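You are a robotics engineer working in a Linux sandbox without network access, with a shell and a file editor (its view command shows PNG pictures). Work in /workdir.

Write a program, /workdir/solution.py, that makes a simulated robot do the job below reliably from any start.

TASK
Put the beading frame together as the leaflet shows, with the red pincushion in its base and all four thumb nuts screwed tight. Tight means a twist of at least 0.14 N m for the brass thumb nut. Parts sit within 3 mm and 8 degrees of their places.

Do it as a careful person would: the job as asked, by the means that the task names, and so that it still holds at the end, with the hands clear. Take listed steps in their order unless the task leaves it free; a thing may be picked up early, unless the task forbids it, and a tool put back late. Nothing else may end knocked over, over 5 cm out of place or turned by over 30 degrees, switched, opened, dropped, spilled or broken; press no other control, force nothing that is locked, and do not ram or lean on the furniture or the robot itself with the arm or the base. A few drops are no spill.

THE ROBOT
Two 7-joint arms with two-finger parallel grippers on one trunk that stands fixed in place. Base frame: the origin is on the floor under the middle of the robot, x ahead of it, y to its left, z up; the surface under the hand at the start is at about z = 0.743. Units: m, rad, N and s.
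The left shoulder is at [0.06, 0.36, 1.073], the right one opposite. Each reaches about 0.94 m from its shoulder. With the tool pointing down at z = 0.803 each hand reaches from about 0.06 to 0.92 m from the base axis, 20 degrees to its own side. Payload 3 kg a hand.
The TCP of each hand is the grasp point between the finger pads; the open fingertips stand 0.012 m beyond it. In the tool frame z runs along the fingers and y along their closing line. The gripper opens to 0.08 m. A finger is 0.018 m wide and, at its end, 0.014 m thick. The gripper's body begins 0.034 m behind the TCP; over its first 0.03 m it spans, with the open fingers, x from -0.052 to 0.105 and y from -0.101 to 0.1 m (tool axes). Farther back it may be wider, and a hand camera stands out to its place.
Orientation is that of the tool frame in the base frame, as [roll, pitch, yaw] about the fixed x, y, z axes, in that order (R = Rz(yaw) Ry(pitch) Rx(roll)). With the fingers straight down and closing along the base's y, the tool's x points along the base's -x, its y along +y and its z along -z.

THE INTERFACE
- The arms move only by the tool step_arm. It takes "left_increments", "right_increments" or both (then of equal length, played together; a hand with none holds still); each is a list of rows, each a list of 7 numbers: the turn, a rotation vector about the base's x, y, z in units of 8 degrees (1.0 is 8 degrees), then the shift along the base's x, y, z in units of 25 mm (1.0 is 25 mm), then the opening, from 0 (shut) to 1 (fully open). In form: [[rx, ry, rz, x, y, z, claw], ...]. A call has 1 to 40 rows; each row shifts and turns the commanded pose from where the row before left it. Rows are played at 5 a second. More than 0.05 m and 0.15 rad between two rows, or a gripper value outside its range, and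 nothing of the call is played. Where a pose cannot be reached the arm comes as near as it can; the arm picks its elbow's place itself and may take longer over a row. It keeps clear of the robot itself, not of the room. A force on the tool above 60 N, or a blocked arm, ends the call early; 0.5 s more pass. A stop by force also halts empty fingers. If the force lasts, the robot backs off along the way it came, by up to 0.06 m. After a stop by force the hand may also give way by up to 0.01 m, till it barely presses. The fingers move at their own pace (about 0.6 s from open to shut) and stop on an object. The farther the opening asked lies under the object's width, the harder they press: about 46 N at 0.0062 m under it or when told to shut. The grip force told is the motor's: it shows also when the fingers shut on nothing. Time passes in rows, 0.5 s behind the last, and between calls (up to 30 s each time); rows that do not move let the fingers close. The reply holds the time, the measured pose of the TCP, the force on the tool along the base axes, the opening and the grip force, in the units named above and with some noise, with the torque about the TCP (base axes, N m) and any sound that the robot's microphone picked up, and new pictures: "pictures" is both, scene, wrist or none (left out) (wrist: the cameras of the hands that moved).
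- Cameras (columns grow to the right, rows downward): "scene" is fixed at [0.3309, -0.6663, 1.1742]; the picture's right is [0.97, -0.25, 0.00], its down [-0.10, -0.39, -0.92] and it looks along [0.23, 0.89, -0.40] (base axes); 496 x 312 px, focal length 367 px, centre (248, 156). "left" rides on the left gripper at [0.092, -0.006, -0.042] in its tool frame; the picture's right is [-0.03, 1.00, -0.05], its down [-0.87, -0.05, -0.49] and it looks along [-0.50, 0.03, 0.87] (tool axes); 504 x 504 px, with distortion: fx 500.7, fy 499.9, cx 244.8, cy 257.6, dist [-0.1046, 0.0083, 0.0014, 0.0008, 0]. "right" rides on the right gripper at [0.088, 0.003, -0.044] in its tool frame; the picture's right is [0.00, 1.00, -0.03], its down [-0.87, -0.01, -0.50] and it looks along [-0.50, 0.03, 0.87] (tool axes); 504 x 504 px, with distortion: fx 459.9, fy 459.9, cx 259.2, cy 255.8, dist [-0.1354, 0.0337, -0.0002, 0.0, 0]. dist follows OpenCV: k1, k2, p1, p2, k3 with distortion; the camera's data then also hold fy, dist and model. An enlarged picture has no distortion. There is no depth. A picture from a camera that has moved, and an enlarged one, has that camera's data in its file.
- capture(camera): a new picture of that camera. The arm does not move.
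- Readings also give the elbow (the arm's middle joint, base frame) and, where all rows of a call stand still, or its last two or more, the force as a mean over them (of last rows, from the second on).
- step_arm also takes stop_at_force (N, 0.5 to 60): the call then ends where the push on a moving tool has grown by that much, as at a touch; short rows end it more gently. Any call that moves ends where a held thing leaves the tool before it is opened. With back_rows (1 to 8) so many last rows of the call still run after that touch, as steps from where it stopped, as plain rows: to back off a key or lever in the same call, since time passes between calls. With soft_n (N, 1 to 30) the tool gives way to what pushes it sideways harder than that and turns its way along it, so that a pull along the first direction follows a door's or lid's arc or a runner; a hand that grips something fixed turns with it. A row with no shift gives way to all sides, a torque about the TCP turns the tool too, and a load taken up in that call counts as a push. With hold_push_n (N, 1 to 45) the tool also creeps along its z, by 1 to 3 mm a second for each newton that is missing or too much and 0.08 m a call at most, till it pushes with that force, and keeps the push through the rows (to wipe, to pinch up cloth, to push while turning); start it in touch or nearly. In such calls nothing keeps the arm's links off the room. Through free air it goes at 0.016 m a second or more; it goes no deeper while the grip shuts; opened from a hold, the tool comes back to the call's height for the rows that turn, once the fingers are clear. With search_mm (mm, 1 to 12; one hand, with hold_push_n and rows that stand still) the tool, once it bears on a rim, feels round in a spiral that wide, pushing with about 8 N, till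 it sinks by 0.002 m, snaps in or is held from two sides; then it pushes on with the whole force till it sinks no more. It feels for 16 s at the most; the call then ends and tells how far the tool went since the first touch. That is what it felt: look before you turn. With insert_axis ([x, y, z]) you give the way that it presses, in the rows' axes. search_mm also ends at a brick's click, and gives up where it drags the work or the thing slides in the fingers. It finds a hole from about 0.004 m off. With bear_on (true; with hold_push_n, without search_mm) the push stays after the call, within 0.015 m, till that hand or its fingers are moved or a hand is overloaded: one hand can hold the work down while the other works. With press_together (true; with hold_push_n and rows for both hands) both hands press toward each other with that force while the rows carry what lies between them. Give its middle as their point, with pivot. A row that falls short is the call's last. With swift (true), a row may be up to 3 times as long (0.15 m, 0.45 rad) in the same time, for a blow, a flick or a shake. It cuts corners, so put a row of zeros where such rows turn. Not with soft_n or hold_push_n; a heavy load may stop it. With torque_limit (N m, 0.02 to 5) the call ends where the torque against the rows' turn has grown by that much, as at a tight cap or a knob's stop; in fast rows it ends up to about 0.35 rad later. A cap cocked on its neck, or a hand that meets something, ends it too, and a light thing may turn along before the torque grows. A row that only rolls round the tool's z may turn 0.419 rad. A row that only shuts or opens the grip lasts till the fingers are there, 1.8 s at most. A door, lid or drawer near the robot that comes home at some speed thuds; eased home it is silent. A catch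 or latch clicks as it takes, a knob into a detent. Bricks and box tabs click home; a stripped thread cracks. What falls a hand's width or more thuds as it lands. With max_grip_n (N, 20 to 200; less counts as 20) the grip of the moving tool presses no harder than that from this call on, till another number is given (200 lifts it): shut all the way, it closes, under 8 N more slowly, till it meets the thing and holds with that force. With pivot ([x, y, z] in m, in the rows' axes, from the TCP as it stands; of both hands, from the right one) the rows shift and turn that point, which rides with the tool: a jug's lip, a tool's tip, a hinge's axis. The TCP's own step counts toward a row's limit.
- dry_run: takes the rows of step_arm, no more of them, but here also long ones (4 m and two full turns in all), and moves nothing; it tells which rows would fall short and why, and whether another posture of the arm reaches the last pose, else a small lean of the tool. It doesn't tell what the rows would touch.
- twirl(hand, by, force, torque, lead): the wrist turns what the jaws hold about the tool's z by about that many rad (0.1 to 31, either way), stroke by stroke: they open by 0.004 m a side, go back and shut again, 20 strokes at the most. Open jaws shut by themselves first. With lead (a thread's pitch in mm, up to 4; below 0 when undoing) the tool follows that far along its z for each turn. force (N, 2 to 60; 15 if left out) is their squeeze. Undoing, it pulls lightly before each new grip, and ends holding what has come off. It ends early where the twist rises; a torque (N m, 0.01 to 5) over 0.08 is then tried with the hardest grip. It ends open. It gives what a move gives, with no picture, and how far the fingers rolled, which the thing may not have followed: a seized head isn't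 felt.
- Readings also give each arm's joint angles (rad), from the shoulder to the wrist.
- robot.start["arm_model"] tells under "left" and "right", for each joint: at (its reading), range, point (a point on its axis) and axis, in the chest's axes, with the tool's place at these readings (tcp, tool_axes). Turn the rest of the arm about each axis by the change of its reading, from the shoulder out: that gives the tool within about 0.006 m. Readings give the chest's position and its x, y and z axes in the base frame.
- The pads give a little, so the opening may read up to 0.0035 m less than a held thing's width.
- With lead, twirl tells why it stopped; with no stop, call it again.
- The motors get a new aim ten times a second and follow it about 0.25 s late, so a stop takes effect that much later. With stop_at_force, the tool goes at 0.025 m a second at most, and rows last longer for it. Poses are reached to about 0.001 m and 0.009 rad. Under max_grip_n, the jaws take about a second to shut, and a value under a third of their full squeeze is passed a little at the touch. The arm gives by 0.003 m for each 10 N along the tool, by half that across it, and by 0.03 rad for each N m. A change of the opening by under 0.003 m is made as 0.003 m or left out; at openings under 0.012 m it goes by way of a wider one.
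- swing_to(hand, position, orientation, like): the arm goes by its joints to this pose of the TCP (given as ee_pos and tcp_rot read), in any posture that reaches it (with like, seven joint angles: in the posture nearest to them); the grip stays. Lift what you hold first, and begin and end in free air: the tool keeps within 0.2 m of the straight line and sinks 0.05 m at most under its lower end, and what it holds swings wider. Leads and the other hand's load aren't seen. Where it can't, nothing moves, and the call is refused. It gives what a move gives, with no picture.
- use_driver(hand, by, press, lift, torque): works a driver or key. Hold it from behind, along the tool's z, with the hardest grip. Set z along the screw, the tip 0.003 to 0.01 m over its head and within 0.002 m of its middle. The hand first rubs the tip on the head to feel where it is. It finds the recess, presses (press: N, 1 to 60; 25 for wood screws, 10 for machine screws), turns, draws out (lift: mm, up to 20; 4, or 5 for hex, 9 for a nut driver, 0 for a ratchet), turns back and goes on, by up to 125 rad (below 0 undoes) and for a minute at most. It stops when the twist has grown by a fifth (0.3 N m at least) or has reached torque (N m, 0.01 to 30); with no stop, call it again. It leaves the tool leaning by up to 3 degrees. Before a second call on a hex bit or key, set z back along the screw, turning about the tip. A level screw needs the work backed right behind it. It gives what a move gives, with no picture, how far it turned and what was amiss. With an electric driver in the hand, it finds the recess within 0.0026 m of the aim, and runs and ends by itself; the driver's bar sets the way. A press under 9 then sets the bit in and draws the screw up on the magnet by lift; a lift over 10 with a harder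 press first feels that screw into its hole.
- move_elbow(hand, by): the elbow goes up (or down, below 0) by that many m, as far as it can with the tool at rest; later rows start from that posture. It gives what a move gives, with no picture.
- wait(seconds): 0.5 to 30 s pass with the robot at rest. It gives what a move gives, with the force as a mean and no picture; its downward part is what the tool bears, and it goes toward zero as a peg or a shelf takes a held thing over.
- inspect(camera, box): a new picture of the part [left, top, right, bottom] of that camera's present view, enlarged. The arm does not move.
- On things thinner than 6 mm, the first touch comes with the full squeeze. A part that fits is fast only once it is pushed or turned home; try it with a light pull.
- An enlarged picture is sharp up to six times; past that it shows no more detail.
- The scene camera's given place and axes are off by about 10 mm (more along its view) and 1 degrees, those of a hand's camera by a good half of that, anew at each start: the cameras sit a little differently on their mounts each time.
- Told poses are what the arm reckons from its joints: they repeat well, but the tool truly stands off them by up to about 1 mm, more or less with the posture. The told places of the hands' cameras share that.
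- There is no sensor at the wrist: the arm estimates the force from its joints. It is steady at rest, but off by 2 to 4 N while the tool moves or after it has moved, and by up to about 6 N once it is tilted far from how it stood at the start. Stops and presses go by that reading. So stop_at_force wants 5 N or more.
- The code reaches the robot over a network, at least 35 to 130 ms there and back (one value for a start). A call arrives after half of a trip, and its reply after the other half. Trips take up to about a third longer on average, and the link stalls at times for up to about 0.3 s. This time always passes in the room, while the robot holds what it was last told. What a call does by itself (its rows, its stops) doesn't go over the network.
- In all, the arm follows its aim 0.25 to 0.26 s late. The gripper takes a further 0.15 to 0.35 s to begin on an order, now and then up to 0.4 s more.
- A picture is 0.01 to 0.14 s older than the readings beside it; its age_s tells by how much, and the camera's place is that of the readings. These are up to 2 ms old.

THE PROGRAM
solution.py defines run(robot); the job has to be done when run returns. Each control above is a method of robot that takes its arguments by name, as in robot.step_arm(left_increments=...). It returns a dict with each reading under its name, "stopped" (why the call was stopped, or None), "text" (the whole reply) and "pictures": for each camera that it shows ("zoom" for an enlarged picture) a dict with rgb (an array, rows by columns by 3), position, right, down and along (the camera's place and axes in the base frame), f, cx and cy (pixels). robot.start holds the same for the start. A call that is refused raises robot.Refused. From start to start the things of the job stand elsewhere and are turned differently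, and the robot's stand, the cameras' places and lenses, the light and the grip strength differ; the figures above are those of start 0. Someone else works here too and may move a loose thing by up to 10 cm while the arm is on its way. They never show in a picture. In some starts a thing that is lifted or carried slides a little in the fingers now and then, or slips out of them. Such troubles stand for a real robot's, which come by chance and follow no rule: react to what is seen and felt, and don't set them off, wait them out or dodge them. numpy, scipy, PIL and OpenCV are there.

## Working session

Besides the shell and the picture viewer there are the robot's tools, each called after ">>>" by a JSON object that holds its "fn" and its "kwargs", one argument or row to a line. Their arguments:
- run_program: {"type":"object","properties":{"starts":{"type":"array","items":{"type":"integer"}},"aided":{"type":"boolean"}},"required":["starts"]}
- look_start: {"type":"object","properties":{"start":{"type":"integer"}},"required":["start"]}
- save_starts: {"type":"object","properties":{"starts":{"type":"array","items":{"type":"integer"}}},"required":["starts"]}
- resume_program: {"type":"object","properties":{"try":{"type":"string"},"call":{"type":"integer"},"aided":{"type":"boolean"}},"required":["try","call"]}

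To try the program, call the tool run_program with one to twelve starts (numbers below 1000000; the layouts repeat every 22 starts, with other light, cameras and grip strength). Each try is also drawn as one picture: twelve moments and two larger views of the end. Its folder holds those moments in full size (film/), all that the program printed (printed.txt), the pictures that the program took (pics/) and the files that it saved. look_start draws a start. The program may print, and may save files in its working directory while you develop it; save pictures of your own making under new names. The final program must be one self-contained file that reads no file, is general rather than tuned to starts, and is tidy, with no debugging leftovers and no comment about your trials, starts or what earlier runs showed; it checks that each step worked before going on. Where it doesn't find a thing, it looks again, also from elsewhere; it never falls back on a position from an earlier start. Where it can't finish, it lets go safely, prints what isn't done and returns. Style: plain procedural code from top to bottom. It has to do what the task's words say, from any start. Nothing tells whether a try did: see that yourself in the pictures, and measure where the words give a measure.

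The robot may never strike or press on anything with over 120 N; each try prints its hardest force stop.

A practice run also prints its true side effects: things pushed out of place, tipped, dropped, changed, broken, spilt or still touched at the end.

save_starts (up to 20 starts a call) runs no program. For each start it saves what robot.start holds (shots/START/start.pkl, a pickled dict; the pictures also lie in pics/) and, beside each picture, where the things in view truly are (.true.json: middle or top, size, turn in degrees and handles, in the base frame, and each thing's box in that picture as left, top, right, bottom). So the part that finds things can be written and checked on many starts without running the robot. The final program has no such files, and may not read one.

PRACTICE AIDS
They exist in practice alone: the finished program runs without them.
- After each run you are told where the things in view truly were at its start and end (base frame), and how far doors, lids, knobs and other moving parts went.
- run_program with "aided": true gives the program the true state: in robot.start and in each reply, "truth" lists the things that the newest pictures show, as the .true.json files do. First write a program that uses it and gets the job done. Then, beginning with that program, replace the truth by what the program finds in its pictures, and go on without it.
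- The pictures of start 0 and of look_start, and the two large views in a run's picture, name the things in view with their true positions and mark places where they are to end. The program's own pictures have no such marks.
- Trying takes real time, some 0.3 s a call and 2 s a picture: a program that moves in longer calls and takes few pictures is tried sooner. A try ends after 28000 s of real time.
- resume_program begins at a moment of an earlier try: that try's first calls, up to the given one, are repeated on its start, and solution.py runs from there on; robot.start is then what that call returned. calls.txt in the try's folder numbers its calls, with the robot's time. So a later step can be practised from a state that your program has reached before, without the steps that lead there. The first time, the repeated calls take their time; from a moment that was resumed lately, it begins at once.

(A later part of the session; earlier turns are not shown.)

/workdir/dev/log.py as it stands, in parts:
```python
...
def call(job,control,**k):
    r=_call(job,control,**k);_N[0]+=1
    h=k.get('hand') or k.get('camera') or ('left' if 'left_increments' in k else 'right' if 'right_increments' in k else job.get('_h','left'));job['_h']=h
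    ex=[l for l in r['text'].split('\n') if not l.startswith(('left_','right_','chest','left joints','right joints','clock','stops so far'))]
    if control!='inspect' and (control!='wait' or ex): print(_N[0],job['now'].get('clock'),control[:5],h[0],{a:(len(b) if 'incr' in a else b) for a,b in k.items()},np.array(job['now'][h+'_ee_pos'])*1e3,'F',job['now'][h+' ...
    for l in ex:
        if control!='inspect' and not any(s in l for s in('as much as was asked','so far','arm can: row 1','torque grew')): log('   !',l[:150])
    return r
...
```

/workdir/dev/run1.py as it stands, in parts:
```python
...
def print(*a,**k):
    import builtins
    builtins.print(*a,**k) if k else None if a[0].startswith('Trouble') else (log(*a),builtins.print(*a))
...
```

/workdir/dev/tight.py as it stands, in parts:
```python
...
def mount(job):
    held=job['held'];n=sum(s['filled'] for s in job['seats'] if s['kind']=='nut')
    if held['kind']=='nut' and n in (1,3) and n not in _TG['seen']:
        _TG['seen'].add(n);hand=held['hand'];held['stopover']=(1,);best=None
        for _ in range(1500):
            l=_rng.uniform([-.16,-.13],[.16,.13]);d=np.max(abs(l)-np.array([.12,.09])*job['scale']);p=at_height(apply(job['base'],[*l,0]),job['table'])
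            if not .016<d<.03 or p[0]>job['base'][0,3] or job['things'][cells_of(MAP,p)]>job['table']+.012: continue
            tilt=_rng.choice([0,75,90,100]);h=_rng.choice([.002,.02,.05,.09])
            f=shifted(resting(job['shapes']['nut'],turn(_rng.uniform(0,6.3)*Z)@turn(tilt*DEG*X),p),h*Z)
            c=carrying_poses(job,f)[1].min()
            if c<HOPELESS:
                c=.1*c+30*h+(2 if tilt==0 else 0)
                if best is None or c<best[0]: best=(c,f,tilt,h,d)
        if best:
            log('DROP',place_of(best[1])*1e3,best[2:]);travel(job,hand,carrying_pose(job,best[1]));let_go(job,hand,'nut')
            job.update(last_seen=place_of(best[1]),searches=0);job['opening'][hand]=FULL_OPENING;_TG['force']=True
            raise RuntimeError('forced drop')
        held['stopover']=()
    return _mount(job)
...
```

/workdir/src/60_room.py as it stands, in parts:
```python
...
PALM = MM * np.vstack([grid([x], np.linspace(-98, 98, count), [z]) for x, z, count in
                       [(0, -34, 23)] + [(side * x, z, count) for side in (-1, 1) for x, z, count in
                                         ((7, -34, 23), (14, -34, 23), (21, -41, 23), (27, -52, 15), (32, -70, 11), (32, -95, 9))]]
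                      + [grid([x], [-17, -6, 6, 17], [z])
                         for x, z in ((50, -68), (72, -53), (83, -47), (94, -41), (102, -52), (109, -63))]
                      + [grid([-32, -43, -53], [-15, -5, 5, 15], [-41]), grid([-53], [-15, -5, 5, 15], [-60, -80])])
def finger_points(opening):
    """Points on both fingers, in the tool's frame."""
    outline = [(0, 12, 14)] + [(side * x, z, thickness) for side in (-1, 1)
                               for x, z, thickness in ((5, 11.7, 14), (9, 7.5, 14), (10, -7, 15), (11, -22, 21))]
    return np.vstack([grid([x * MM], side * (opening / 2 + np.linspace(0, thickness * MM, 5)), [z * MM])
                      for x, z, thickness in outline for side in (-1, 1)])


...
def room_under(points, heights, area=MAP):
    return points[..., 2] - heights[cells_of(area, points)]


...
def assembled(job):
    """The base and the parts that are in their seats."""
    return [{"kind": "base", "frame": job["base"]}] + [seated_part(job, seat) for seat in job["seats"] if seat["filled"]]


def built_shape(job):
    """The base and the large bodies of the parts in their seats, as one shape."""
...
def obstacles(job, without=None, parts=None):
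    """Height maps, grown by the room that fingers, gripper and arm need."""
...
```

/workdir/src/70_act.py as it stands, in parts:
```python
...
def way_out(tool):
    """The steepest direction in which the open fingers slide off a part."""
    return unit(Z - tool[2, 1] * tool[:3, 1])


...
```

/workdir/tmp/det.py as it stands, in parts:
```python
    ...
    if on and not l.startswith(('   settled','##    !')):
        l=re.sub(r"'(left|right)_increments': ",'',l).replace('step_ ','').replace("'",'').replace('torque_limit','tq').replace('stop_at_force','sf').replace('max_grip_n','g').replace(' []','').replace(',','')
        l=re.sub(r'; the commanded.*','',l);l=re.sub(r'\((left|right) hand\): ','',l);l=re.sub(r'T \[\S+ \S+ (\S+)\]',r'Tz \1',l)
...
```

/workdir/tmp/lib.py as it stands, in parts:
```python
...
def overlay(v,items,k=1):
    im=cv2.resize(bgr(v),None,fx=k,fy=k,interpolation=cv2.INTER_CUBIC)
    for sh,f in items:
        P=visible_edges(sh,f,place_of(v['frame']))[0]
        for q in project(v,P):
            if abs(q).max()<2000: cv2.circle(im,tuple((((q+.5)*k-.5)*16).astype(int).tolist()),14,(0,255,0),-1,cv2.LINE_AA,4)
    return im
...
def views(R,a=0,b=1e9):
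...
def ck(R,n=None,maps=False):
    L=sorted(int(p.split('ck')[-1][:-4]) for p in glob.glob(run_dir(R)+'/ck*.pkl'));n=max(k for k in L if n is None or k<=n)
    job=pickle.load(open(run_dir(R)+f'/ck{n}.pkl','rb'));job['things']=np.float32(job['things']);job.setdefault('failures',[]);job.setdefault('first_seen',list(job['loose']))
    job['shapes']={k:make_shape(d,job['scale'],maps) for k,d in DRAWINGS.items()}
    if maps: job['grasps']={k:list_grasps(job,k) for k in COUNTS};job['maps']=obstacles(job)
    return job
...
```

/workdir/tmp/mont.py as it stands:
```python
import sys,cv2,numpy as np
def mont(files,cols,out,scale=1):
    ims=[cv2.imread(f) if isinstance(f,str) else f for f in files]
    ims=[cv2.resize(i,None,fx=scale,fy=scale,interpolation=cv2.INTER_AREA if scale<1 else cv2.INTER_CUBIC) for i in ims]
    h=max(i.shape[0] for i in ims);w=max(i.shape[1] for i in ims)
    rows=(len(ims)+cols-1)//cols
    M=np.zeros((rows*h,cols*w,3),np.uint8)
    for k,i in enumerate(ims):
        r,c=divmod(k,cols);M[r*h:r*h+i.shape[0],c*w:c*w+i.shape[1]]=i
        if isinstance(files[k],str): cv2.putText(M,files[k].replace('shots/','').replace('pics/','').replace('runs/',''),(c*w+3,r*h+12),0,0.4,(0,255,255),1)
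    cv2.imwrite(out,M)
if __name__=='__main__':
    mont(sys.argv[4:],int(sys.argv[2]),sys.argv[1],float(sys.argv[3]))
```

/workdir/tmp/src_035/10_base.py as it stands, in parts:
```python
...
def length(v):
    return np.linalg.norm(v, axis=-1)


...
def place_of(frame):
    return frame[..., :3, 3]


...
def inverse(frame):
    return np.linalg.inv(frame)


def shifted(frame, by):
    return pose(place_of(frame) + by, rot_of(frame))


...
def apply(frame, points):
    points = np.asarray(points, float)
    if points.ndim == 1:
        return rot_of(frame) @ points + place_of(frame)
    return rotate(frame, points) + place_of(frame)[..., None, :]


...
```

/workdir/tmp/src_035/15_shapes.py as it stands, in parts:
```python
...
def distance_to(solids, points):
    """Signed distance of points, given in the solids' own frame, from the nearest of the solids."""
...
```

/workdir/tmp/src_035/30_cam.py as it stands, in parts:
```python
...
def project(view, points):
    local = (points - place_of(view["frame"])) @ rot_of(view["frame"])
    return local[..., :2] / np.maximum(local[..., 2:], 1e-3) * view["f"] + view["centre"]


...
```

>>> {"fn": "run_program", "kwargs": {
  "starts": [232,221,223,226,229,234],
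  "aided": true
}}

```text
start 232: the program ran to its end; ended at 2967 s after 1776 calls; force stops 0; side effects: none; picture: runs/036_start232/film.png
truly, at the start (base frame, m): red pincushion middle [0.574, -0.011, 0.759], turned -75.0 degrees; frame leg middle [0.774, -0.09, 0.791], turned -1.0 degrees; frame leg middle [0.781, -0.144, 0.791], turned -171.0 degrees; frame leg middle [0.72, -0.097, 0.791], turned 108.0 degrees; frame leg middle [0.727, -0.151, 0.791], turned 97.0 degrees; side slat middle [0.509, 0.242, 0.762], turned 80.0 degrees; taped roller middle [0.515, 0.346, 0.768], turned 179.0 degrees; side slat middle [0.525, 0.305, 0.762], turned 87.0 degrees; taped roller middle [0.53, 0.406, 0.768], turned -3.0 degrees; brass thumb nut middle [0.585, -0.102, 0.743], turned 109.0 degrees; brass thumb nut middle [0.606, -0.233, 0.743], turned 87.0 degrees; brass thumb nut middle [0.867, -0.133, 0.743], turned -98.0 degrees; brass thumb nut middle [0.699, -0.316, 0.753], turned 98.0 degrees; bar board middle [0.526, 0.329, 0.747], turned -93.0 degrees; spray bottle middle [0.566, -0.424, 0.871], turned -16.0 degrees; beading frame base middle [0.72, 0.143, 0.749], turned -100.0 degrees
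truly, at the end (base frame, m): red pincushion middle [0.72, 0.143, 0.77], turned -73.0 degrees; frame leg middle [0.765, 0.04, 0.797], turned -14.0 degrees; frame leg middle [0.641, 0.063, 0.797], turned 167.0 degrees; frame leg middle [0.799, 0.222, 0.797], turned 76.0 degrees; side slat middle [0.703, 0.051, 0.825], turned -100.0 degrees; taped roller middle [0.782, 0.131, 0.835], turned -100.0 degrees; side slat middle [0.737, 0.234, 0.825], turned 80.0 degrees; taped roller middle [0.658, 0.154, 0.835], turned 79.0 degrees; brass thumb nut middle [0.674, 0.245, 0.848], turned 130.0 degrees; brass thumb nut middle [0.641, 0.063, 0.848], turned -159.0 degrees; brass thumb nut middle [0.765, 0.04, 0.848], turned -80.0 degrees; brass thumb nut middle [0.799, 0.222, 0.848], turned 15.0 degrees
A nut is down and has stood 0.23 N m or more three times.
A nut is down and has stood 0.25 N m or more three times.
A nut is down and has stood 0.24 N m or more three times.
A nut is down and has stood 0.24 N m or more three times.
The frame is together and its four nuts are tight.

start 221: the program ran to its end; ended at 2328 s after 1402 calls; force stops 0; side effects: the hand isn't clear of frame leg; picture: runs/036_start221/film.png
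truly, at the start (base frame, m): red pincushion middle [0.405, -0.04, 0.76], turned -99.0 degrees; frame leg middle [0.702, 0.084, 0.793], turned 3.0 degrees; frame leg middle [0.715, 0.03, 0.793], turned 104.0 degrees; frame leg middle [0.648, 0.071, 0.793], turned -80.0 degrees; frame leg middle [0.661, 0.016, 0.793], turned -75.0 degrees; side slat middle [0.587, 0.436, 0.761], turned 128.0 degrees; taped roller middle [0.534, 0.53, 0.767], turned -145.0 degrees; side slat middle [0.558, 0.492, 0.761], turned 118.0 degrees; taped roller middle [0.507, 0.564, 0.767], turned 37.0 degrees; brass thumb nut middle [0.498, 0.189, 0.743], turned -111.0 degrees; brass thumb nut middle [0.557, -0.153, 0.743], turned -4.0 degrees; brass thumb nut middle [0.744, -0.046, 0.743], turned -110.0 degrees; brass thumb nut middle [0.522, 0.133, 0.743], turned -9.0 degrees; leg block middle [0.646, 0.041, 0.746], turned -76.0 degrees; nut board middle [0.647, -0.111, 0.742], turned -80.0 degrees; spray bottle middle [0.92, 0.016, 0.871], turned 140.0 degrees
truly, at the end (base frame, m): red pincushion middle [0.645, 0.245, 0.771], turned -97.0 degrees; frame leg middle [0.595, 0.142, 0.799], turned 6.0 degrees; frame leg middle [0.723, 0.161, 0.799], turned 98.0 degrees; frame leg middle [0.695, 0.349, 0.799], turned -83.0 degrees; frame leg middle [0.568, 0.329, 0.799], turned -82.0 degrees; side slat middle [0.631, 0.34, 0.827], turned 99.0 degrees; taped roller middle [0.709, 0.255, 0.838], turned -82.0 degrees; side slat middle [0.659, 0.153, 0.827], turned 98.0 degrees; taped roller middle [0.582, 0.235, 0.838], turned -82.0 degrees; brass thumb nut middle [0.588, 0.377, 0.749], turned 35.0 degrees; brass thumb nut middle [0.695, 0.349, 0.851], turned -39.0 degrees; brass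 thumb nut middle [0.595, 0.142, 0.851], turned -18.0 degrees; bar board middle [0.553, 0.503, 0.746], turned -53.0 degrees; beading frame base middle [0.645, 0.246, 0.749], turned -82.0 degrees; leaflet middle [0.88, 0.382, 0.869], turned -84.0 degrees; leg block middle [0.647, 0.039, 0.746], turned -76.0 degrees
A nut is down and has stood 0.27 N m or more three times.
A nut is down and has stood 0.24 N m or more three times.
A nut is down and has stood 0.25 N m or more three times.

start 223: the program ran to its end; ended at 2337 s after 1445 calls; force stops 0; side effects: none; picture: runs/036_start223/film.png
truly, at the start (base frame, m): red pincushion middle [0.507, 0.005, 0.763], turned 114.0 degrees; frame leg middle [0.811, -0.155, 0.795], turned 86.0 degrees; frame leg middle [0.807, -0.21, 0.795], turned 171.0 degrees; frame leg middle [0.756, -0.151, 0.795], turned -179.0 degrees; frame leg middle [0.752, -0.206, 0.795], turned -5.0 degrees; side slat middle [0.733, 0.264, 0.764], turned 86.0 degrees; taped roller middle [0.777, 0.37, 0.77], turned 172.0 degrees; side slat middle [0.771, 0.307, 0.764], turned 77.0 degrees; taped roller middle [0.779, 0.414, 0.77], turned -12.0 degrees; brass thumb nut middle [0.761, -0.291, 0.746], turned 22.0 degrees; brass thumb nut middle [0.809, -0.259, 0.746], turned 157.0 degrees; brass thumb nut middle [0.526, -0.156, 0.746], turned -149.0 degrees; brass thumb nut middle [0.642, -0.298, 0.756], turned -22.0 degrees; spray bottle middle [0.499, 0.448, 0.874], turned -137.0 degrees; bar board middle [0.764, 0.34, 0.749], turned -102.0 degrees; nut board middle [0.594, -0.299, 0.744], turned -86.0 degrees
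truly, at the end (base frame, m): red pincushion middle [0.676, 0.072, 0.774], turned -161.0 degrees; frame leg middle [0.677, -0.042, 0.801], turned 31.0 degrees; frame leg middle [0.675, 0.185, 0.801], turned 122.0 degrees; frame leg middle [0.57, 0.112, 0.801], turned -149.0 degrees; frame leg middle [0.782, 0.032, 0.801], turned -59.0 degrees; side slat middle [0.73, -0.005, 0.829], turned 125.0 degrees; taped roller middle [0.624, 0.036, 0.84], turned 125.0 degrees; side slat middle [0.623, 0.148, 0.829], turned 124.0 degrees; taped roller middle [0.729, 0.109, 0.84], turned -55.0 degrees; brass thumb nut middle [0.782, 0.032, 0.853], turned 1.0 degrees; brass thumb nut middle [0.57, 0.112, 0.853], turned 71.0 degrees; brass thumb nut middle [0.675, 0.185, 0.853], turned 118.0 degrees; brass thumb nut middle [0.677, -0.042, 0.853], turned -101.0 degrees
A nut is down and has stood 0.23 N m or more three times.
A nut is down and has stood 0.22 N m or more three times.
A nut is down and has stood 0.23 N m or more three times.
A nut is down and has stood 0.22 N m or more three times.
The frame is together and its four nuts are tight.

start 226: the program ran to its end; ended at 2711 s after 1638 calls; force stops 0; side effects: none; picture: runs/036_start226/film.png
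truly, at the start (base frame, m): red pincushion middle [0.839, -0.293, 0.758], turned -132.0 degrees; frame leg middle [0.737, -0.12, 0.79], turned 99.0 degrees; frame leg middle [0.746, -0.175, 0.79], turned -90.0 degrees; frame leg middle [0.682, -0.129, 0.79], turned 99.0 degrees; frame leg middle [0.691, -0.184, 0.79], turned 99.0 degrees; side slat middle [0.619, 0.226, 0.76], turned -71.0 degrees; taped roller middle [0.603, 0.323, 0.766], turned 16.0 degrees; side slat middle [0.587, 0.263, 0.76], turned 117.0 degrees; taped roller middle [0.571, 0.364, 0.766], turned 19.0 degrees; brass thumb nut middle [0.55, -0.104, 0.741], turned -55.0 degrees; brass thumb nut middle [0.747, -0.324, 0.746], turned 87.0 degrees; brass thumb nut middle [0.786, -0.37, 0.741], turned 40.0 degrees; brass thumb nut middle [0.602, -0.25, 0.741], turned 115.0 degrees; leg block middle [0.678, -0.158, 0.744], turned -81.0 degrees; nut board middle [0.678, -0.335, 0.739], turned -90.0 degrees; purple flower trim middle [0.642, -0.449, 0.754], turned -51.0 degrees
truly, at the end (base frame, m): red pincushion middle [0.663, 0.057, 0.768], turned -131.0 degrees; frame leg middle [0.74, -0.028, 0.796], turned 94.0 degrees; frame leg middle [0.612, -0.046, 0.796], turned -85.0 degrees; frame leg middle [0.586, 0.141, 0.796], turned 96.0 degrees; side slat middle [0.649, 0.151, 0.824], turned -82.0 degrees; taped roller middle [0.6, 0.048, 0.835], turned -82.0 degrees; side slat middle [0.677, -0.036, 0.824], turned 98.0 degrees; taped roller middle [0.727, 0.067, 0.835], turned -82.0 degrees; brass thumb nut middle [0.714, 0.159, 0.848], turned 141.0 degrees; brass thumb nut middle [0.74, -0.028, 0.848], turned -79.0 degrees; brass thumb nut middle [0.586, 0.141, 0.848], turned -48.0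 degrees; brass thumb nut middle [0.612, -0.046, 0.848], turned 153.0 degrees
A nut is down and has stood 0.22 N m or more three times.
A nut is down and has stood 0.24 N m or more three times.
A nut is down and has stood 0.23 N m or more three times.
A nut is down and has stood 0.23 N m or more three times.
The frame is together and its four nuts are tight.

start 229: the program ran to its end; ended at 2249 s after 1415 calls; force stops 0; side effects: none; picture: runs/036_start229/film.png
truly, at the start (base frame, m): red pincushion middle [0.871, 0.199, 0.77], turned 5.0 degrees; frame leg middle [0.687, 0.154, 0.801], turned 33.0 degrees; frame leg middle [0.715, 0.109, 0.801], turned 40.0 degrees; frame leg middle [0.641, 0.126, 0.801], turned 19.0 degrees; frame leg middle [0.67, 0.081, 0.801], turned 122.0 degrees; side slat middle [0.523, 0.505, 0.771], turned -84.0 degrees; taped roller middle [0.518, 0.591, 0.777], turned -173.0 degrees; side slat middle [0.529, 0.548, 0.771], turned 100.0 degrees; taped roller middle [0.527, 0.643, 0.777], turned -173.0 degrees; brass thumb nut middle [0.607, -0.024, 0.753], turned 109.0 degrees; brass thumb nut middle [0.712, -0.065, 0.763], turned -126.0 degrees; brass thumb nut middle [0.615, -0.102, 0.753], turned -152.0 degrees; brass thumb nut middle [0.801, -0.037, 0.753], turned -147.0 degrees; nut board middle [0.703, -0.056, 0.751], turned -83.0 degrees; purple flower trim middle [0.677, -0.183, 0.768], turned -43.0 degrees; pink flower trim middle [0.744, -0.171, 0.768], turned -6.0 degrees
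truly, at the end (base frame, m): red pincushion middle [0.67, 0.345, 0.78], turned 55.0 degrees; frame leg middle [0.687, 0.454, 0.807], turned 22.0 degrees; frame leg middle [0.764, 0.289, 0.807], turned 24.0 degrees; frame leg middle [0.652, 0.237, 0.807], turned 23.0 degrees; frame leg middle [0.575, 0.401, 0.807], turned -157.0 degrees; side slat middle [0.708, 0.263, 0.833], turned -65.0 degrees; taped roller middle [0.725, 0.371, 0.844], turned 115.0 degrees; side slat middle [0.631, 0.427, 0.833], turned 115.0 degrees; taped roller middle [0.613, 0.319, 0.844], turned 115.0 degrees; brass thumb nut middle [0.687, 0.454, 0.857], turned -164.0 degrees; brass thumb nut middle [0.764, 0.289, 0.857], turned -68.0 degrees; brass thumb nut middle [0.575, 0.401, 0.857], turned -114.0 degrees; brass thumb nut middle [0.652, 0.237, 0.857], turned -140.0 degrees
A nut is down and has stood 0.24 N m or more three times.
A nut is down and has stood 0.22 N m or more three times.
A nut is down and has stood 0.22 N m or more three times.
A nut is down and has stood 0.23 N m or more three times.
The frame is together and its four nuts are tight.

start 234: the program ran to its end; ended at 2428 s after 1487 calls; force stops 0; side effects: none; picture: runs/036_start234/film.png
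truly, at the start (base frame, m): red pincushion middle [0.796, -0.172, 0.757], turned 61.0 degrees; frame leg middle [0.735, -0.088, 0.789], turned -17.0 degrees; frame leg middle [0.729, -0.142, 0.789], turned 84.0 degrees; frame leg middle [0.68, -0.083, 0.789], turned -6.0 degrees; frame leg middle [0.675, -0.137, 0.789], turned -111.0 degrees; side slat middle [0.707, 0.308, 0.759], turned -133.0 degrees; taped roller middle [0.75, 0.387, 0.765], turned 137.0 degrees; side slat middle [0.739, 0.342, 0.759], turned 47.0 degrees; taped roller middle [0.803, 0.411, 0.765], turned -43.0 degrees; brass thumb nut middle [0.552, -0.267, 0.74], turned 34.0 degrees; brass thumb nut middle [0.696, -0.337, 0.74], turned 48.0 degrees; brass thumb nut middle [0.528, -0.065, 0.74], turned -120.0 degrees; brass thumb nut middle [0.654, -0.193, 0.75], turned -126.0 degrees; glue bottle middle [0.51, 0.332, 0.821], turned 97.0 degrees; purple flower trim middle [0.574, -0.398, 0.753], turned -59.0 degrees; pink flower trim middle [0.646, -0.405, 0.753], turned -22.0 degrees
truly, at the end (base frame, m): red pincushion middle [0.677, 0.113, 0.768], turned 65.0 degrees; frame leg middle [0.707, 0.004, 0.795], turned -20.0 degrees; frame leg middle [0.587, 0.045, 0.795], turned 68.0 degrees; frame leg middle [0.767, 0.18, 0.795], turned -23.0 degrees; frame leg middle [0.646, 0.22, 0.795], turned 159.0 degrees; side slat middle [0.647, 0.025, 0.822], turned -109.0 degrees; taped roller middle [0.737, 0.093, 0.833], turned 71.0 degrees; side slat middle [0.707, 0.2, 0.822], turned 71.0 degrees; taped roller middle [0.617, 0.133, 0.833], turned -109.0 degrees; brass thumb nut middle [0.767, 0.18, 0.846], turned 73.0 degrees; brass thumb nut middle [0.707, 0.004, 0.846], turned -22.0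 degrees; brass thumb nut middle [0.587, 0.045, 0.846], turned -37.0 degrees
A nut is down and has stood 0.26 N m or more three times.
A nut is down and has stood 0.23 N m or more three times.
A nut is down and has stood 0.23 N m or more three times.
A nut is down and has stood 0.25 N m or more three times.
The frame is together and its four nuts are tight.
```

```bash
cd /workdir/runs; for d in 036_*; do echo "== $d"; grep -E "TROUBLE|first touch|Error|DROP|PINCH|normal cost|examine nut" $d/log.txt | awk '/DROP/{f=1} f||/TROUBLE/' | grep -v "forced drop" | sed 's/RuntimeError//;s/np.float64//g;s/np.int64//g;s/  */ /g;s/\[ /[/g' | cut -c1-100; done
```

```text
== 036_start221
769 DROP [552. 132.9 799.1] ((75), (0.05), (0.024968776954601243))
790 normal cost 3.4
800 examine nut [0.2 2.7 2. ] tilt 88 0.51
800 normal cost 50.3
811 examine nut [0.3 0. -0.7] tilt 88 0.50
811 PINCH left [564. 109.8 754.4] cost 10.8 tilt 45 w 25 open 39 axis.y 0.71
819 TROUBLE ('something kept the fingers from the nut')
837 examine nut [0.3 -0.5 1.2] tilt 0 0.73
973 examine nut [2.1 0.1 -0.5] tilt 0 0.73
1109 examine nut [-0.1 0.1 0.2] tilt 88 0.53
1109 PINCH left [563.8 109.4 754.4] cost 9.1 tilt 52 w 26 open 40 axis.y 0.61
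1119 TROUBLE ('something kept the fingers from the nut')
1130 examine nut [-0.1 0. 0.1] tilt 89 0.53
1130 PINCH left [563.7 109.4 754.5] cost 11.6 tilt 52 w 26 open 40 axis.y 0.61
1140 TROUBLE ('something kept the fingers from the nut')
1151 examine nut [0.1 -0.1 0.4] tilt 89 0.51
1151 PINCH left [563.8 109.7 754.9] cost 12.3 tilt 48 w 28 open 37 axis.y 0.48
1164 TROUBLE ('something kept the fingers from the nut')
1175 examine nut [-0.1 -0.1 -0.4] tilt 90 0.49
1175 PINCH left [563.8 109.2 754.4] cost 16.6 tilt 52 w 26 open 40 axis.y 0.61
1205 examine nut [-8.8 1.3 5.6] tilt 89 0.45
1216 DROP [587.1 379. 769.1] ((75), (0.02), (0.029149695423231828))
1233 normal cost 7.9
1248 examine nut [0. 0. 0.1] tilt 89 0.55
1248 normal cost 8.2
1262 examine nut [0.4 -0.2 -0.3] tilt 89 0.55
1262 PINCH left [586.4 378.3 754.6] cost 5.7 tilt 30 w 27 open 41 axis.y 0.21
1273 TROUBLE ('something kept the fingers from the nut')
1286 examine nut [-0.3 -0.1 0.7] tilt 89 0.47
1295 TROUBLE ('something kept the fingers from the nut')
1310 examine nut [-0.1 -0.1 -0.3] tilt 90 0.52
1317 TROUBLE ('something kept the fingers from the nut')
1331 examine nut [0.1 0.1 0.6] tilt 89 0.47
1340 TROUBLE ('something kept the fingers from the nut')
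1351 examine nut [-0. 0. 0.1] tilt 90 0.53
1360 TROUBLE ('something kept the fingers from the nut')
1371 examine nut [-0.1 0.3 -0.5] tilt 90 0.59
1380 TROUBLE ('something kept the fingers from the nut')
1392 examine nut [0.2 0.2 -0.3] tilt 89 0.54
1402 TROUBLE ('something kept the fingers from the nut')
 if _TR['bad']>=13: raise KeyError('too many')
KeyError: 'too many'
== 036_start223
772 DROP [661.5 -101.7 766.2] ((0), (0.02), (0.022966011810423292))
790 normal cost 0.6
804 examine nut [0.5 0.1 -0.1] tilt 0 0.73
804 normal cost 0.7
817 examine nut [-0.2 -0. -0.2] tilt 0 0.71
817 PINCH right [660.2 -103.8 752.5] cost 5.1 tilt 23 w 26 open 40 axis.y 0.00
827 TROUBLE ('something kept the fingers from the nut')
839 examine nut [0.2 -0.1 0. ] tilt 0 0.64
1020 examine nut [1.5 -1.1 -2.4] tilt 0 0.69
1186 examine nut [0.6 0.4 -0.8] tilt 0 0.62
1197 DROP [499.5 124.4 748.2] ((0), (0.002), (0.027695656522876436))
1231 normal cost 0.5
1240 examine nut [0.3 0.1 -0.1] tilt 0 0.73
1240 normal cost 0.5
1249 examine nut [0. -0. 0.1] tilt 0 0.75
1249 PINCH left [497.9 124.4 753. ] cost 2.4 tilt 23 w 25 open 39 axis.y 0.00
1283 examine nut [0.1 -0.1 -0.4] tilt 0 0.67
== 036_start226
612 TROUBLE ('the nut lies otherwise than it seemed')
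794 DROP [531.4 152.3 766.6] ((75), (0.02), (0.027811593759910824))
829 normal cost 0.6
844 examine nut [-0. 0.1 2.4] tilt 180 0.56
844 normal cost 9.3
853 examine nut [0.2 -0.1 -0. ] tilt 180 0.55
853 PINCH right [508.5 177.7 747.6] cost 2.5 tilt 8 w 26 open 40 axis.y 0.00
875 TROUBLE ('the nut has moved')
889 examine nut [-0.2 0.1 1.5] tilt 180 0.51
889 TROUBLE ('the nut lies otherwise than it seemed')
906 examine nut [1.6 -0.3 -3.6] tilt 0 0.66
1054 examine nut [0.5 0.2 0.1] tilt 180 0.53
1083 examine nut [3.3 -2.3 0.4] tilt 90 0.47
1260 examine nut [-0.1 -0. -0.1] tilt 88 0.47
1294 examine nut [-0.1 0.8 0.2] tilt 88 0.46
1304 DROP [540.4 187.5 748.6] ((75), (0.002), (0.029300633386772773))
1336 normal cost 7.2
1350 examine nut [0. 0.3 -0.7] tilt 88 0.43
1350 normal cost 7.3
1359 examine nut [-0.1 -0.1 0. ] tilt 90 0.49
1359 PINCH right [538.5 192.6 749.6] cost 3.8 tilt 15 w 16 open 30 axis.y 0.99
1399 examine nut [-1.3 2.3 0.7] tilt 90 0.41
1432 examine nut [0.8 3.7 -1.4] tilt 92 0.01
1444 TROUBLE ('the nut is not where it was seen')
1454 examine nut [1.3 -1.5 1.4] tilt 90 0.56
1491 examine nut [-3.6 -4.5 -0.1] tilt 31 0.55
1491 TROUBLE ('the nut does not sit in its place')
1501 examine nut [-0.5 -0.3 -0.6] tilt 32 0.68
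== 036_start229
714 TROUBLE ('the nut has moved')
742 DROP [626.5 166.1 802.9] ((0), (0.05), (0.029472495573175134))
761 normal cost 0.5
772 examine nut [-0.3 0.4 -0.1] tilt 0 0.59
772 normal cost 0.5
785 examine nut [0. 0.1 -0.1] tilt 0 0.68
785 PINCH right [625.5 166.1 760.4] cost 5.3 tilt 8 w 25 open 39 axis.y -0.00
799 TROUBLE ('something kept the fingers from the nut')
814 examine nut [0.1 0.1 0.3] tilt 0 0.57
935 examine nut [-0.1 0.7 -0.1] tilt 0 0.55
1064 examine nut [-0.2 0.8 0.2] tilt 0 0.59
1073 DROP [647.3 176.7 809. ] ((75), (0.05), (0.029317104425528304))
1092 normal cost 50.3
1107 examine nut [-1.6 -2.1 8.4] tilt 52 0.00
1121 TROUBLE ('the nut is not where it was seen')
1134 examine nut [-0.4 -2.7 -2.3] tilt 126 0.00
1152 TROUBLE ('the nut is not where it was seen')
1192 normal cost 50.3
1195 TROUBLE ('the left hand did not get there: out of reach')
1195 normal cost 50.4
1204 examine nut [0.9 -2.5 3.2] tilt 180 0.40
1204 normal cost 11.4
1215 examine nut [0. 0.2 0. ] tilt 180 0.47
1215 PINCH left [657.2 175. 760.9] cost 4.7 tilt 23 w 24 open 38 axis.y 0.00
1248 examine nut [-0.2 0.2 0.9] tilt 180 0.49
1283 examine nut [-1.1 -4.2 1.3] tilt 90 0.48
== 036_start232
800 DROP [610.6 152.2 792.6] ((0), (0.05), (0.021333575139236755))
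895 examine nut [-0. -0.5 -0.1] tilt 0 0.72
1033 examine nut [-0.3 -0. -0.6] tilt 0 0.75
1163 examine nut [2.5 -1.3 0.7] tilt 90 0.00
1175 TROUBLE ('the nut is not where it was seen')
1187 normal cost 5.8
1208 examine nut [6. -0.2 -5.1] tilt 87 0.48
1208 normal cost 9.2
1226 examine nut [-0.2 0.1 -0.1] tilt 88 0.43
1226 PINCH right [625.8 143.5 749.3] cost 52.0 tilt 68 w 24 open 50000 axis.y 0.81
1281 TROUBLE ('the nut cannot be brought to its place')
1295 examine nut [-2.1 8.3 2.2] tilt 40 0.00
1313 TROUBLE ('the nut is not where it was seen')
1330 examine nut [-5.8 1.3 1.4] tilt 43 0.00
1359 TROUBLE ('the nut is not where it was seen')
1372 examine nut [6. -1.4 -3.7] tilt 87 0.42
1372 TROUBLE ('the nut lies otherwise than it seemed')
1382 examine nut [-2.2 -0.1 0.4] tilt 91 0.47
1423 examine nut [-1.1 3.7 0.1] tilt 90 0.39
1454 examine nut [2.5 0. -0.2] tilt 0 0.63
1465 DROP [590.3 44.7 792.6] ((0), (0.05), (0.021876313718819096))
1498 normal cost 10.4
1509 examine nut [0.4 -0.4 -4.6] tilt 0 0.67
1509 normal cost 3.4
1520 examine nut [-0.1 0.1 0.3] tilt 0 0.64
1520 PINCH right [588.5 46.2 749.2] cost 6.8 tilt 30 w 25 open 39 axis.y 0.00
1568 examine nut [-0.2 -0.3 -0.5] tilt 0 0.61
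== 036_start234
603 TROUBLE ('the nut has moved')
759 DROP [553.8 91. 766.5] ((75), (0.02), (0.021442099779819493))
791 normal cost 0.5
800 examine nut [1.1 -0.6 0.2] tilt 180 0.57
800 normal cost 8.7
809 examine nut [-0.2 0.3 0.6] tilt 180 0.64
809 PINCH right [530.9 103.1 747. ] cost 2.5 tilt 8 w 25 open 39 axis.y 0.00
850 examine nut [0.8 0.2 0.5] tilt 180 0.51
859 TROUBLE ('something kept the fingers from the nut')
874 examine nut [-0.3 -0.2 0.5] tilt 180 0.50
904 examine nut [1.8 2.2 0.1] tilt 90 0.53
1049 examine nut [1.8 0.4 2.4] tilt 0 0.79
1178 examine nut [0.4 -2.3 7.8] tilt 90 0.00
1203 TROUBLE ('the nut is not where it was seen')
1247 examine nut [-0.6 0.6 -1. ] tilt 0 0.77
1258 DROP [526.4 11.9 742.2] ((0), (0.002), (0.02608946159369753))
1277 normal cost 1.0
1288 examine nut [0.1 -0.4 -1.4] tilt 0 0.72
1288 normal cost 0.7
1297 examine nut [-0.2 -0. 0.6] tilt 0 0.73
1297 PINCH right [524.8 13.2 746.4] cost 2.6 tilt 23 w 25 open 39 axis.y 0.00
1337 examine nut [0. -0.5 -0.6] tilt 0 0.75
```

```bash
cd /workdir/runs; for x in "221 819" "221 1119" "221 1273" "221 1295" "221 1317" "221 1360" "221 1402" "223 827" "229 799" "234 859"; do set -- $x; echo "== $x"; grep -E "TAKE|PINCH" 036_start$1/log.txt | awk -v n=$2 '$1<n' | tail -1 | cut -c1-100; awk -v n=$2 '$1>=n-3 && $1<n' 036_start$1/detail.txt | grep -v "^##" | sed "s/'left_increments'/L/;s/'right_increments'/R/;s/'stop_at_force'/sf/;s/  */ /g" | cut -c1-200; done
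```

```text
== 221 819
811 PINCH left [564.  109.8 754.4] cost 10.8 tilt 45 w 25 open 39 axis.y 0.71
817 1138.2 step_ l {L: 2, sf: 10} [564.1 109.4 777.4] F [0.7, -0.8, 0.3] T [0.33, -0.07, -0.11] w 0.0386 []
818 1140.1 step_ l {L: 1, sf: 10} [564.7 108. 757.6] F [-0.4, -0.9, 0.5] T [0.19, -0.21, -0.11] w 0.0386 ["stopped in row 1 (left hand): the force on the tool changed by as much as was asked; the comm
== 221 1119
1109 PINCH left [563.8 109.4 754.4] cost 9.1 tilt 52 w 26 open 40 axis.y 0.61
1116 1724.1 step_ l {L: 1, sf: 10} [564.4 110. 778.7] F [-0.2, -1.4, -1.0] T [0.17, -0.17, -0.03] w 0.0394 []
1117 1724.8 step_ l {L: 1, sf: 10} [563.7 109.1 778.6] F [1.0, -0.8, -1.5] T [0.16, -0.17, 0.0] w 0.0394 []
1118 1726.6 step_ l {L: 1, sf: 10} [563.9 109. 757.9] F [1.4, -0.8, 0.5] T [0.08, -0.18, 0.1] w 0.0394 ["stopped in row 1 (left hand): the force on the tool changed by as much as was asked; the comman
== 221 1273
1262 PINCH left [586.4 378.3 754.6] cost 5.7 tilt 30 w 27 open 41 axis.y 0.21
1270 2034.1 step_ l {L: 1, sf: 10} [586. 379. 778.5] F [-2.0, 0.1, 1.0] T [-0.01, 0.02, 0.17] w 0.0409 []
1271 2034.9 step_ l {L: 1, sf: 10} [586.6 378.5 778.6] F [-0.1, -0.1, 0.1] T [-0.13, 0.16, 0.17] w 0.0409 []
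1272 2036.2 step_ l {L: 1, sf: 10} [586.8 378.5 768.5] F [-1.1, -0.9, 1.1] T [0.23, 0.09, 0.15] w 0.0409 ["stopped in row 1 (left hand): the force on the tool changed by as much as was asked; the comm
== 221 1295
1286 TAKE nut left [582.4 382.8 752.6] cost 14.0 tilt 29 open 40 stopover
1292 2082.9 step_ l {L: 1, sf: 10} [582.1 384.8 775.9] F [-0.1, -0.7, 1.5] T [0.0, 0.08, 0.23] w 0.04 []
1293 2083.7 step_ l {L: 1, sf: 10} [582.2 383.4 777. ] F [-0.4, -0.8, 0.2] T [-0.01, 0.04, 0.21] w 0.04 []
1294 2084.9 step_ l {L: 1, sf: 10} [582.1 383.1 769.1] F [0.4, -0.5, 1.4] T [0.09, 0.09, 0.28] w 0.04 ["stopped in row 1 (left hand): the force on the tool changed by as much as was asked; the command
== 221 1317
1310 TAKE nut left [582.3 382.8 752.2] cost 16.5 tilt 30 open 40 stopover
1315 2133.4 step_ l {L: 2, sf: 10} [581.8 383. 777.2] F [-0.1, -1.1, 0.3] T [0.13, 0.14, 0.04] w 0.04 []
1316 2134.7 step_ l {L: 1, sf: 10} [581.7 382.8 768.8] F [-0.7, 0.3, 0.9] T [0.17, 0.12, 0.16] w 0.04 ["stopped in row 1 (left hand): the force on the tool changed by as much as was asked; the command
== 221 1360
1351 TAKE nut left [582.4 382.9 752.9] cost 22.1 tilt 30 open 40 stopover
1357 2229.7 step_ l {L: 2, sf: 10} [582.1 382.3 775.8] F [0.1, -1.1, 1.4] T [0.27, 0.17, 0.05] w 0.04 []
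1358 2230.4 step_ l {L: 1, sf: 10} [582.2 383. 776.6] F [-0.1, -2.0, 0.5] T [0.22, 0.05, 0.09] w 0.04 []
1359 2231.7 step_ l {L: 1, sf: 10} [581.7 382.6 768.9] F [-1.0, -0.4, 1.4] T [0.06, 0.19, 0.05] w 0.04 ["stopped in row 1 (left hand): the force on the tool changed by as much as was asked; the comman
== 221 1402
1392 TAKE nut left [582.6 383.4 752.1] cost 27.2 tilt 29 open 40 stopover
1399 2325.0 step_ l {L: 1, sf: 10} [583.2 381.9 775.7] F [0.5, -1.1, 1.5] T [0.15, 0.23, 0.04] w 0.04 []
1400 2325.8 step_ l {L: 1, sf: 10} [583.1 383.4 775.6] F [0.9, -2.9, 0.8] T [0.33, 0.26, 0.0] w 0.04 []
1401 2327.1 step_ l {L: 1, sf: 10} [582.8 383.6 768.4] F [-2.0, 0.3, 2.0] T [0.0, 0.01, -0.06] w 0.04 ["stopped in row 1 (left hand): the force on the tool changed by as much as was asked; the command
== 223 827
817 PINCH right [ 660.2 -103.8  752.5] cost 5.1 tilt 23 w 26 open 40 axis.y 0.00
824 1217.4 step_ r {R: 1, sf: 10} [ 659.6 -104.5 776.7] F [-1.3, 0.3, -1.0] T [-0.19, -0.13, -0.1] w 0.0397 []
825 1218.2 step_ r {R: 1, sf: 10} [ 660.3 -103.4 776.9] F [-1.2, 0.3, -0.8] T [-0.27, -0.09, -0.07] w 0.0397 []
826 1220.1 step_ r {R: 1, sf: 10} [ 660.4 -103.2 756. ] F [-1.0, -0.2, 0.8] T [-0.21, -0.17, -0.06] w 0.0397 ["stopped in row 1 (right hand): the force on the tool changed by as much as was asked; the
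== 229 799
785 PINCH right [625.5 166.1 760.4] cost 5.3 tilt 8 w 25 open 39 axis.y -0.00
796 1111.6 step_ r {R: 1, sf: 10} [626.1 166.4 783.7] F [1.1, 0.4, -0.2] T [0.09, 0.21, 0.11] w 0.0389 []
797 1112.3 step_ r {R: 1, sf: 10} [625.1 165.8 783.7] F [1.1, 0.2, -0.3] T [0.12, 0.22, 0.03] w 0.0389 []
798 1113.6 step_ r {R: 1, sf: 10} [625.2 166.3 779.1] F [0.8, -0.2, 0.9] T [0.13, 0.22, 0.05] w 0.0389 ["stopped in row 1 (right hand): the force on the tool changed by as much as was asked; the comma
== 234 859
850 TAKE nut left [433.7 181.4 749.3] cost 8.9 tilt 45 open 39 stopover
856 1330.4 step_ l {L: 2, sf: 10} [434.4 182.2 771.7] F [-1.0, -1.0, 2.8] T [0.14, -0.2, -0.17] w 0.04 []
857 1331.2 step_ l {L: 1, sf: 10} [433.7 181.3 772.9] F [-0.5, -1.0, 2.4] T [0.15, -0.05, -0.29] w 0.04 []
858 1332.7 step_ l {L: 1, sf: 10} [433.6 181.3 761.5] F [-2.7, -2.8, 3.0] T [0.4, -0.45, -0.23] w 0.04 ["stopped in row 1 (left hand): the force on the tool changed by as much as was asked; the comman
```

```bash
cd /workdir/tmp && cat > q28.py <<'EOF'
from lib import *
I=[]
for s,n,z in [(221,819,.7576),(221,1119,.7579),(221,1273,.7685),(221,1295,.7691),(223,827,.756),(229,799,.7791),(234,859,.7615),(226,875,0)]:
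    R=f'036_start{s}';V=views(R,n-25,n if z else 862);v=V[max(V)];job=ck(R,n,True)
    part=min([p for p in job['loose']],key=lambda p:length(place_of(p['frame']-v['tool'])))
    im=overlay(v,[(job['shapes']['nut'],part['frame']),(built_shape(job),job['base'])])
    if z:
        tool=shifted(v['tool'],way_out(v['tool'])*(z-v['tool'][2,3])/way_out(v['tool'])[2]);F=apply(tool,finger_points(.04));P=apply(tool,PALM)
        for q in project(v,F[finger_points(.04)[:,2]>0]): cv2.circle(im,tuple(int(a) for a in q),2,(0,0,255),-1)
        def near(P): return min((round(float(distance_to(job['shapes'][p['kind']]['solids'],apply(inverse(p['frame']),P)).min())*1e3,1),p['kind']) for p in assembled(job)+[part])
        m=obstacles(job,part)
        print(s,n,'table %.1f'%(job['table']*1e3),'nut',place_of(part['frame'])*1e3,'lowest finger %.1f palm %.1f'%(F[:,2].min()*1e3,P[:,2].min()*1e3),near(F),near(P),'things f %.0f p %.0f'%(room_under(F,job['things']).min()*1e3,room_under(P,job['things']).min()*1e3))
    I.append(cv2.resize(im,(400,400),interpolation=cv2.INTER_AREA))
cv2.imwrite('a.png',np.vstack([np.hstack(I[:4]),np.hstack(I[4:])]))
EOF
python q28.py
```

```text
221 819 table 735.7 nut [566.105 111.475 747.901] lowest finger 745.7 palm 748.8 (6.1, 'base') (7.0, 'roller') things f 5 p 13
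221 1119 table 735.7 nut [566.027 111.579 748.086] lowest finger 746.0 palm 740.7 (1.4, 'base') (6.9, 'nut') things f 5 p 5
221 1273 table 735.7 nut [587.125 376.663 747.815] lowest finger 755.8 palm 777.6 (4.7, 'base') (6.0, 'nut') things f 20 p 18
221 1295 table 735.7 nut [586.82  376.607 748.527] lowest finger 756.4 palm 779.1 (3.8, 'base') (15.0, 'nut') things f 18 p 20
223 827 table 739.3 nut [ 660.732 -102.488  745.661] lowest finger 743.2 palm 758.1 (5.6, 'nut') (15.6, 'slat') things f -1 p 19
229 799 table 746.2 nut [625.946 166.278 753.387] lowest finger 766.8 palm 807.7 (9.9, 'nut') (12.9, 'slat') things f 15 p 54
234 859 table 733.4 nut [430.785 180.19  740.753] lowest finger 749.6 palm 753.0 (8.6, 'nut') (40.3, 'nut') things f 16 p 20
```

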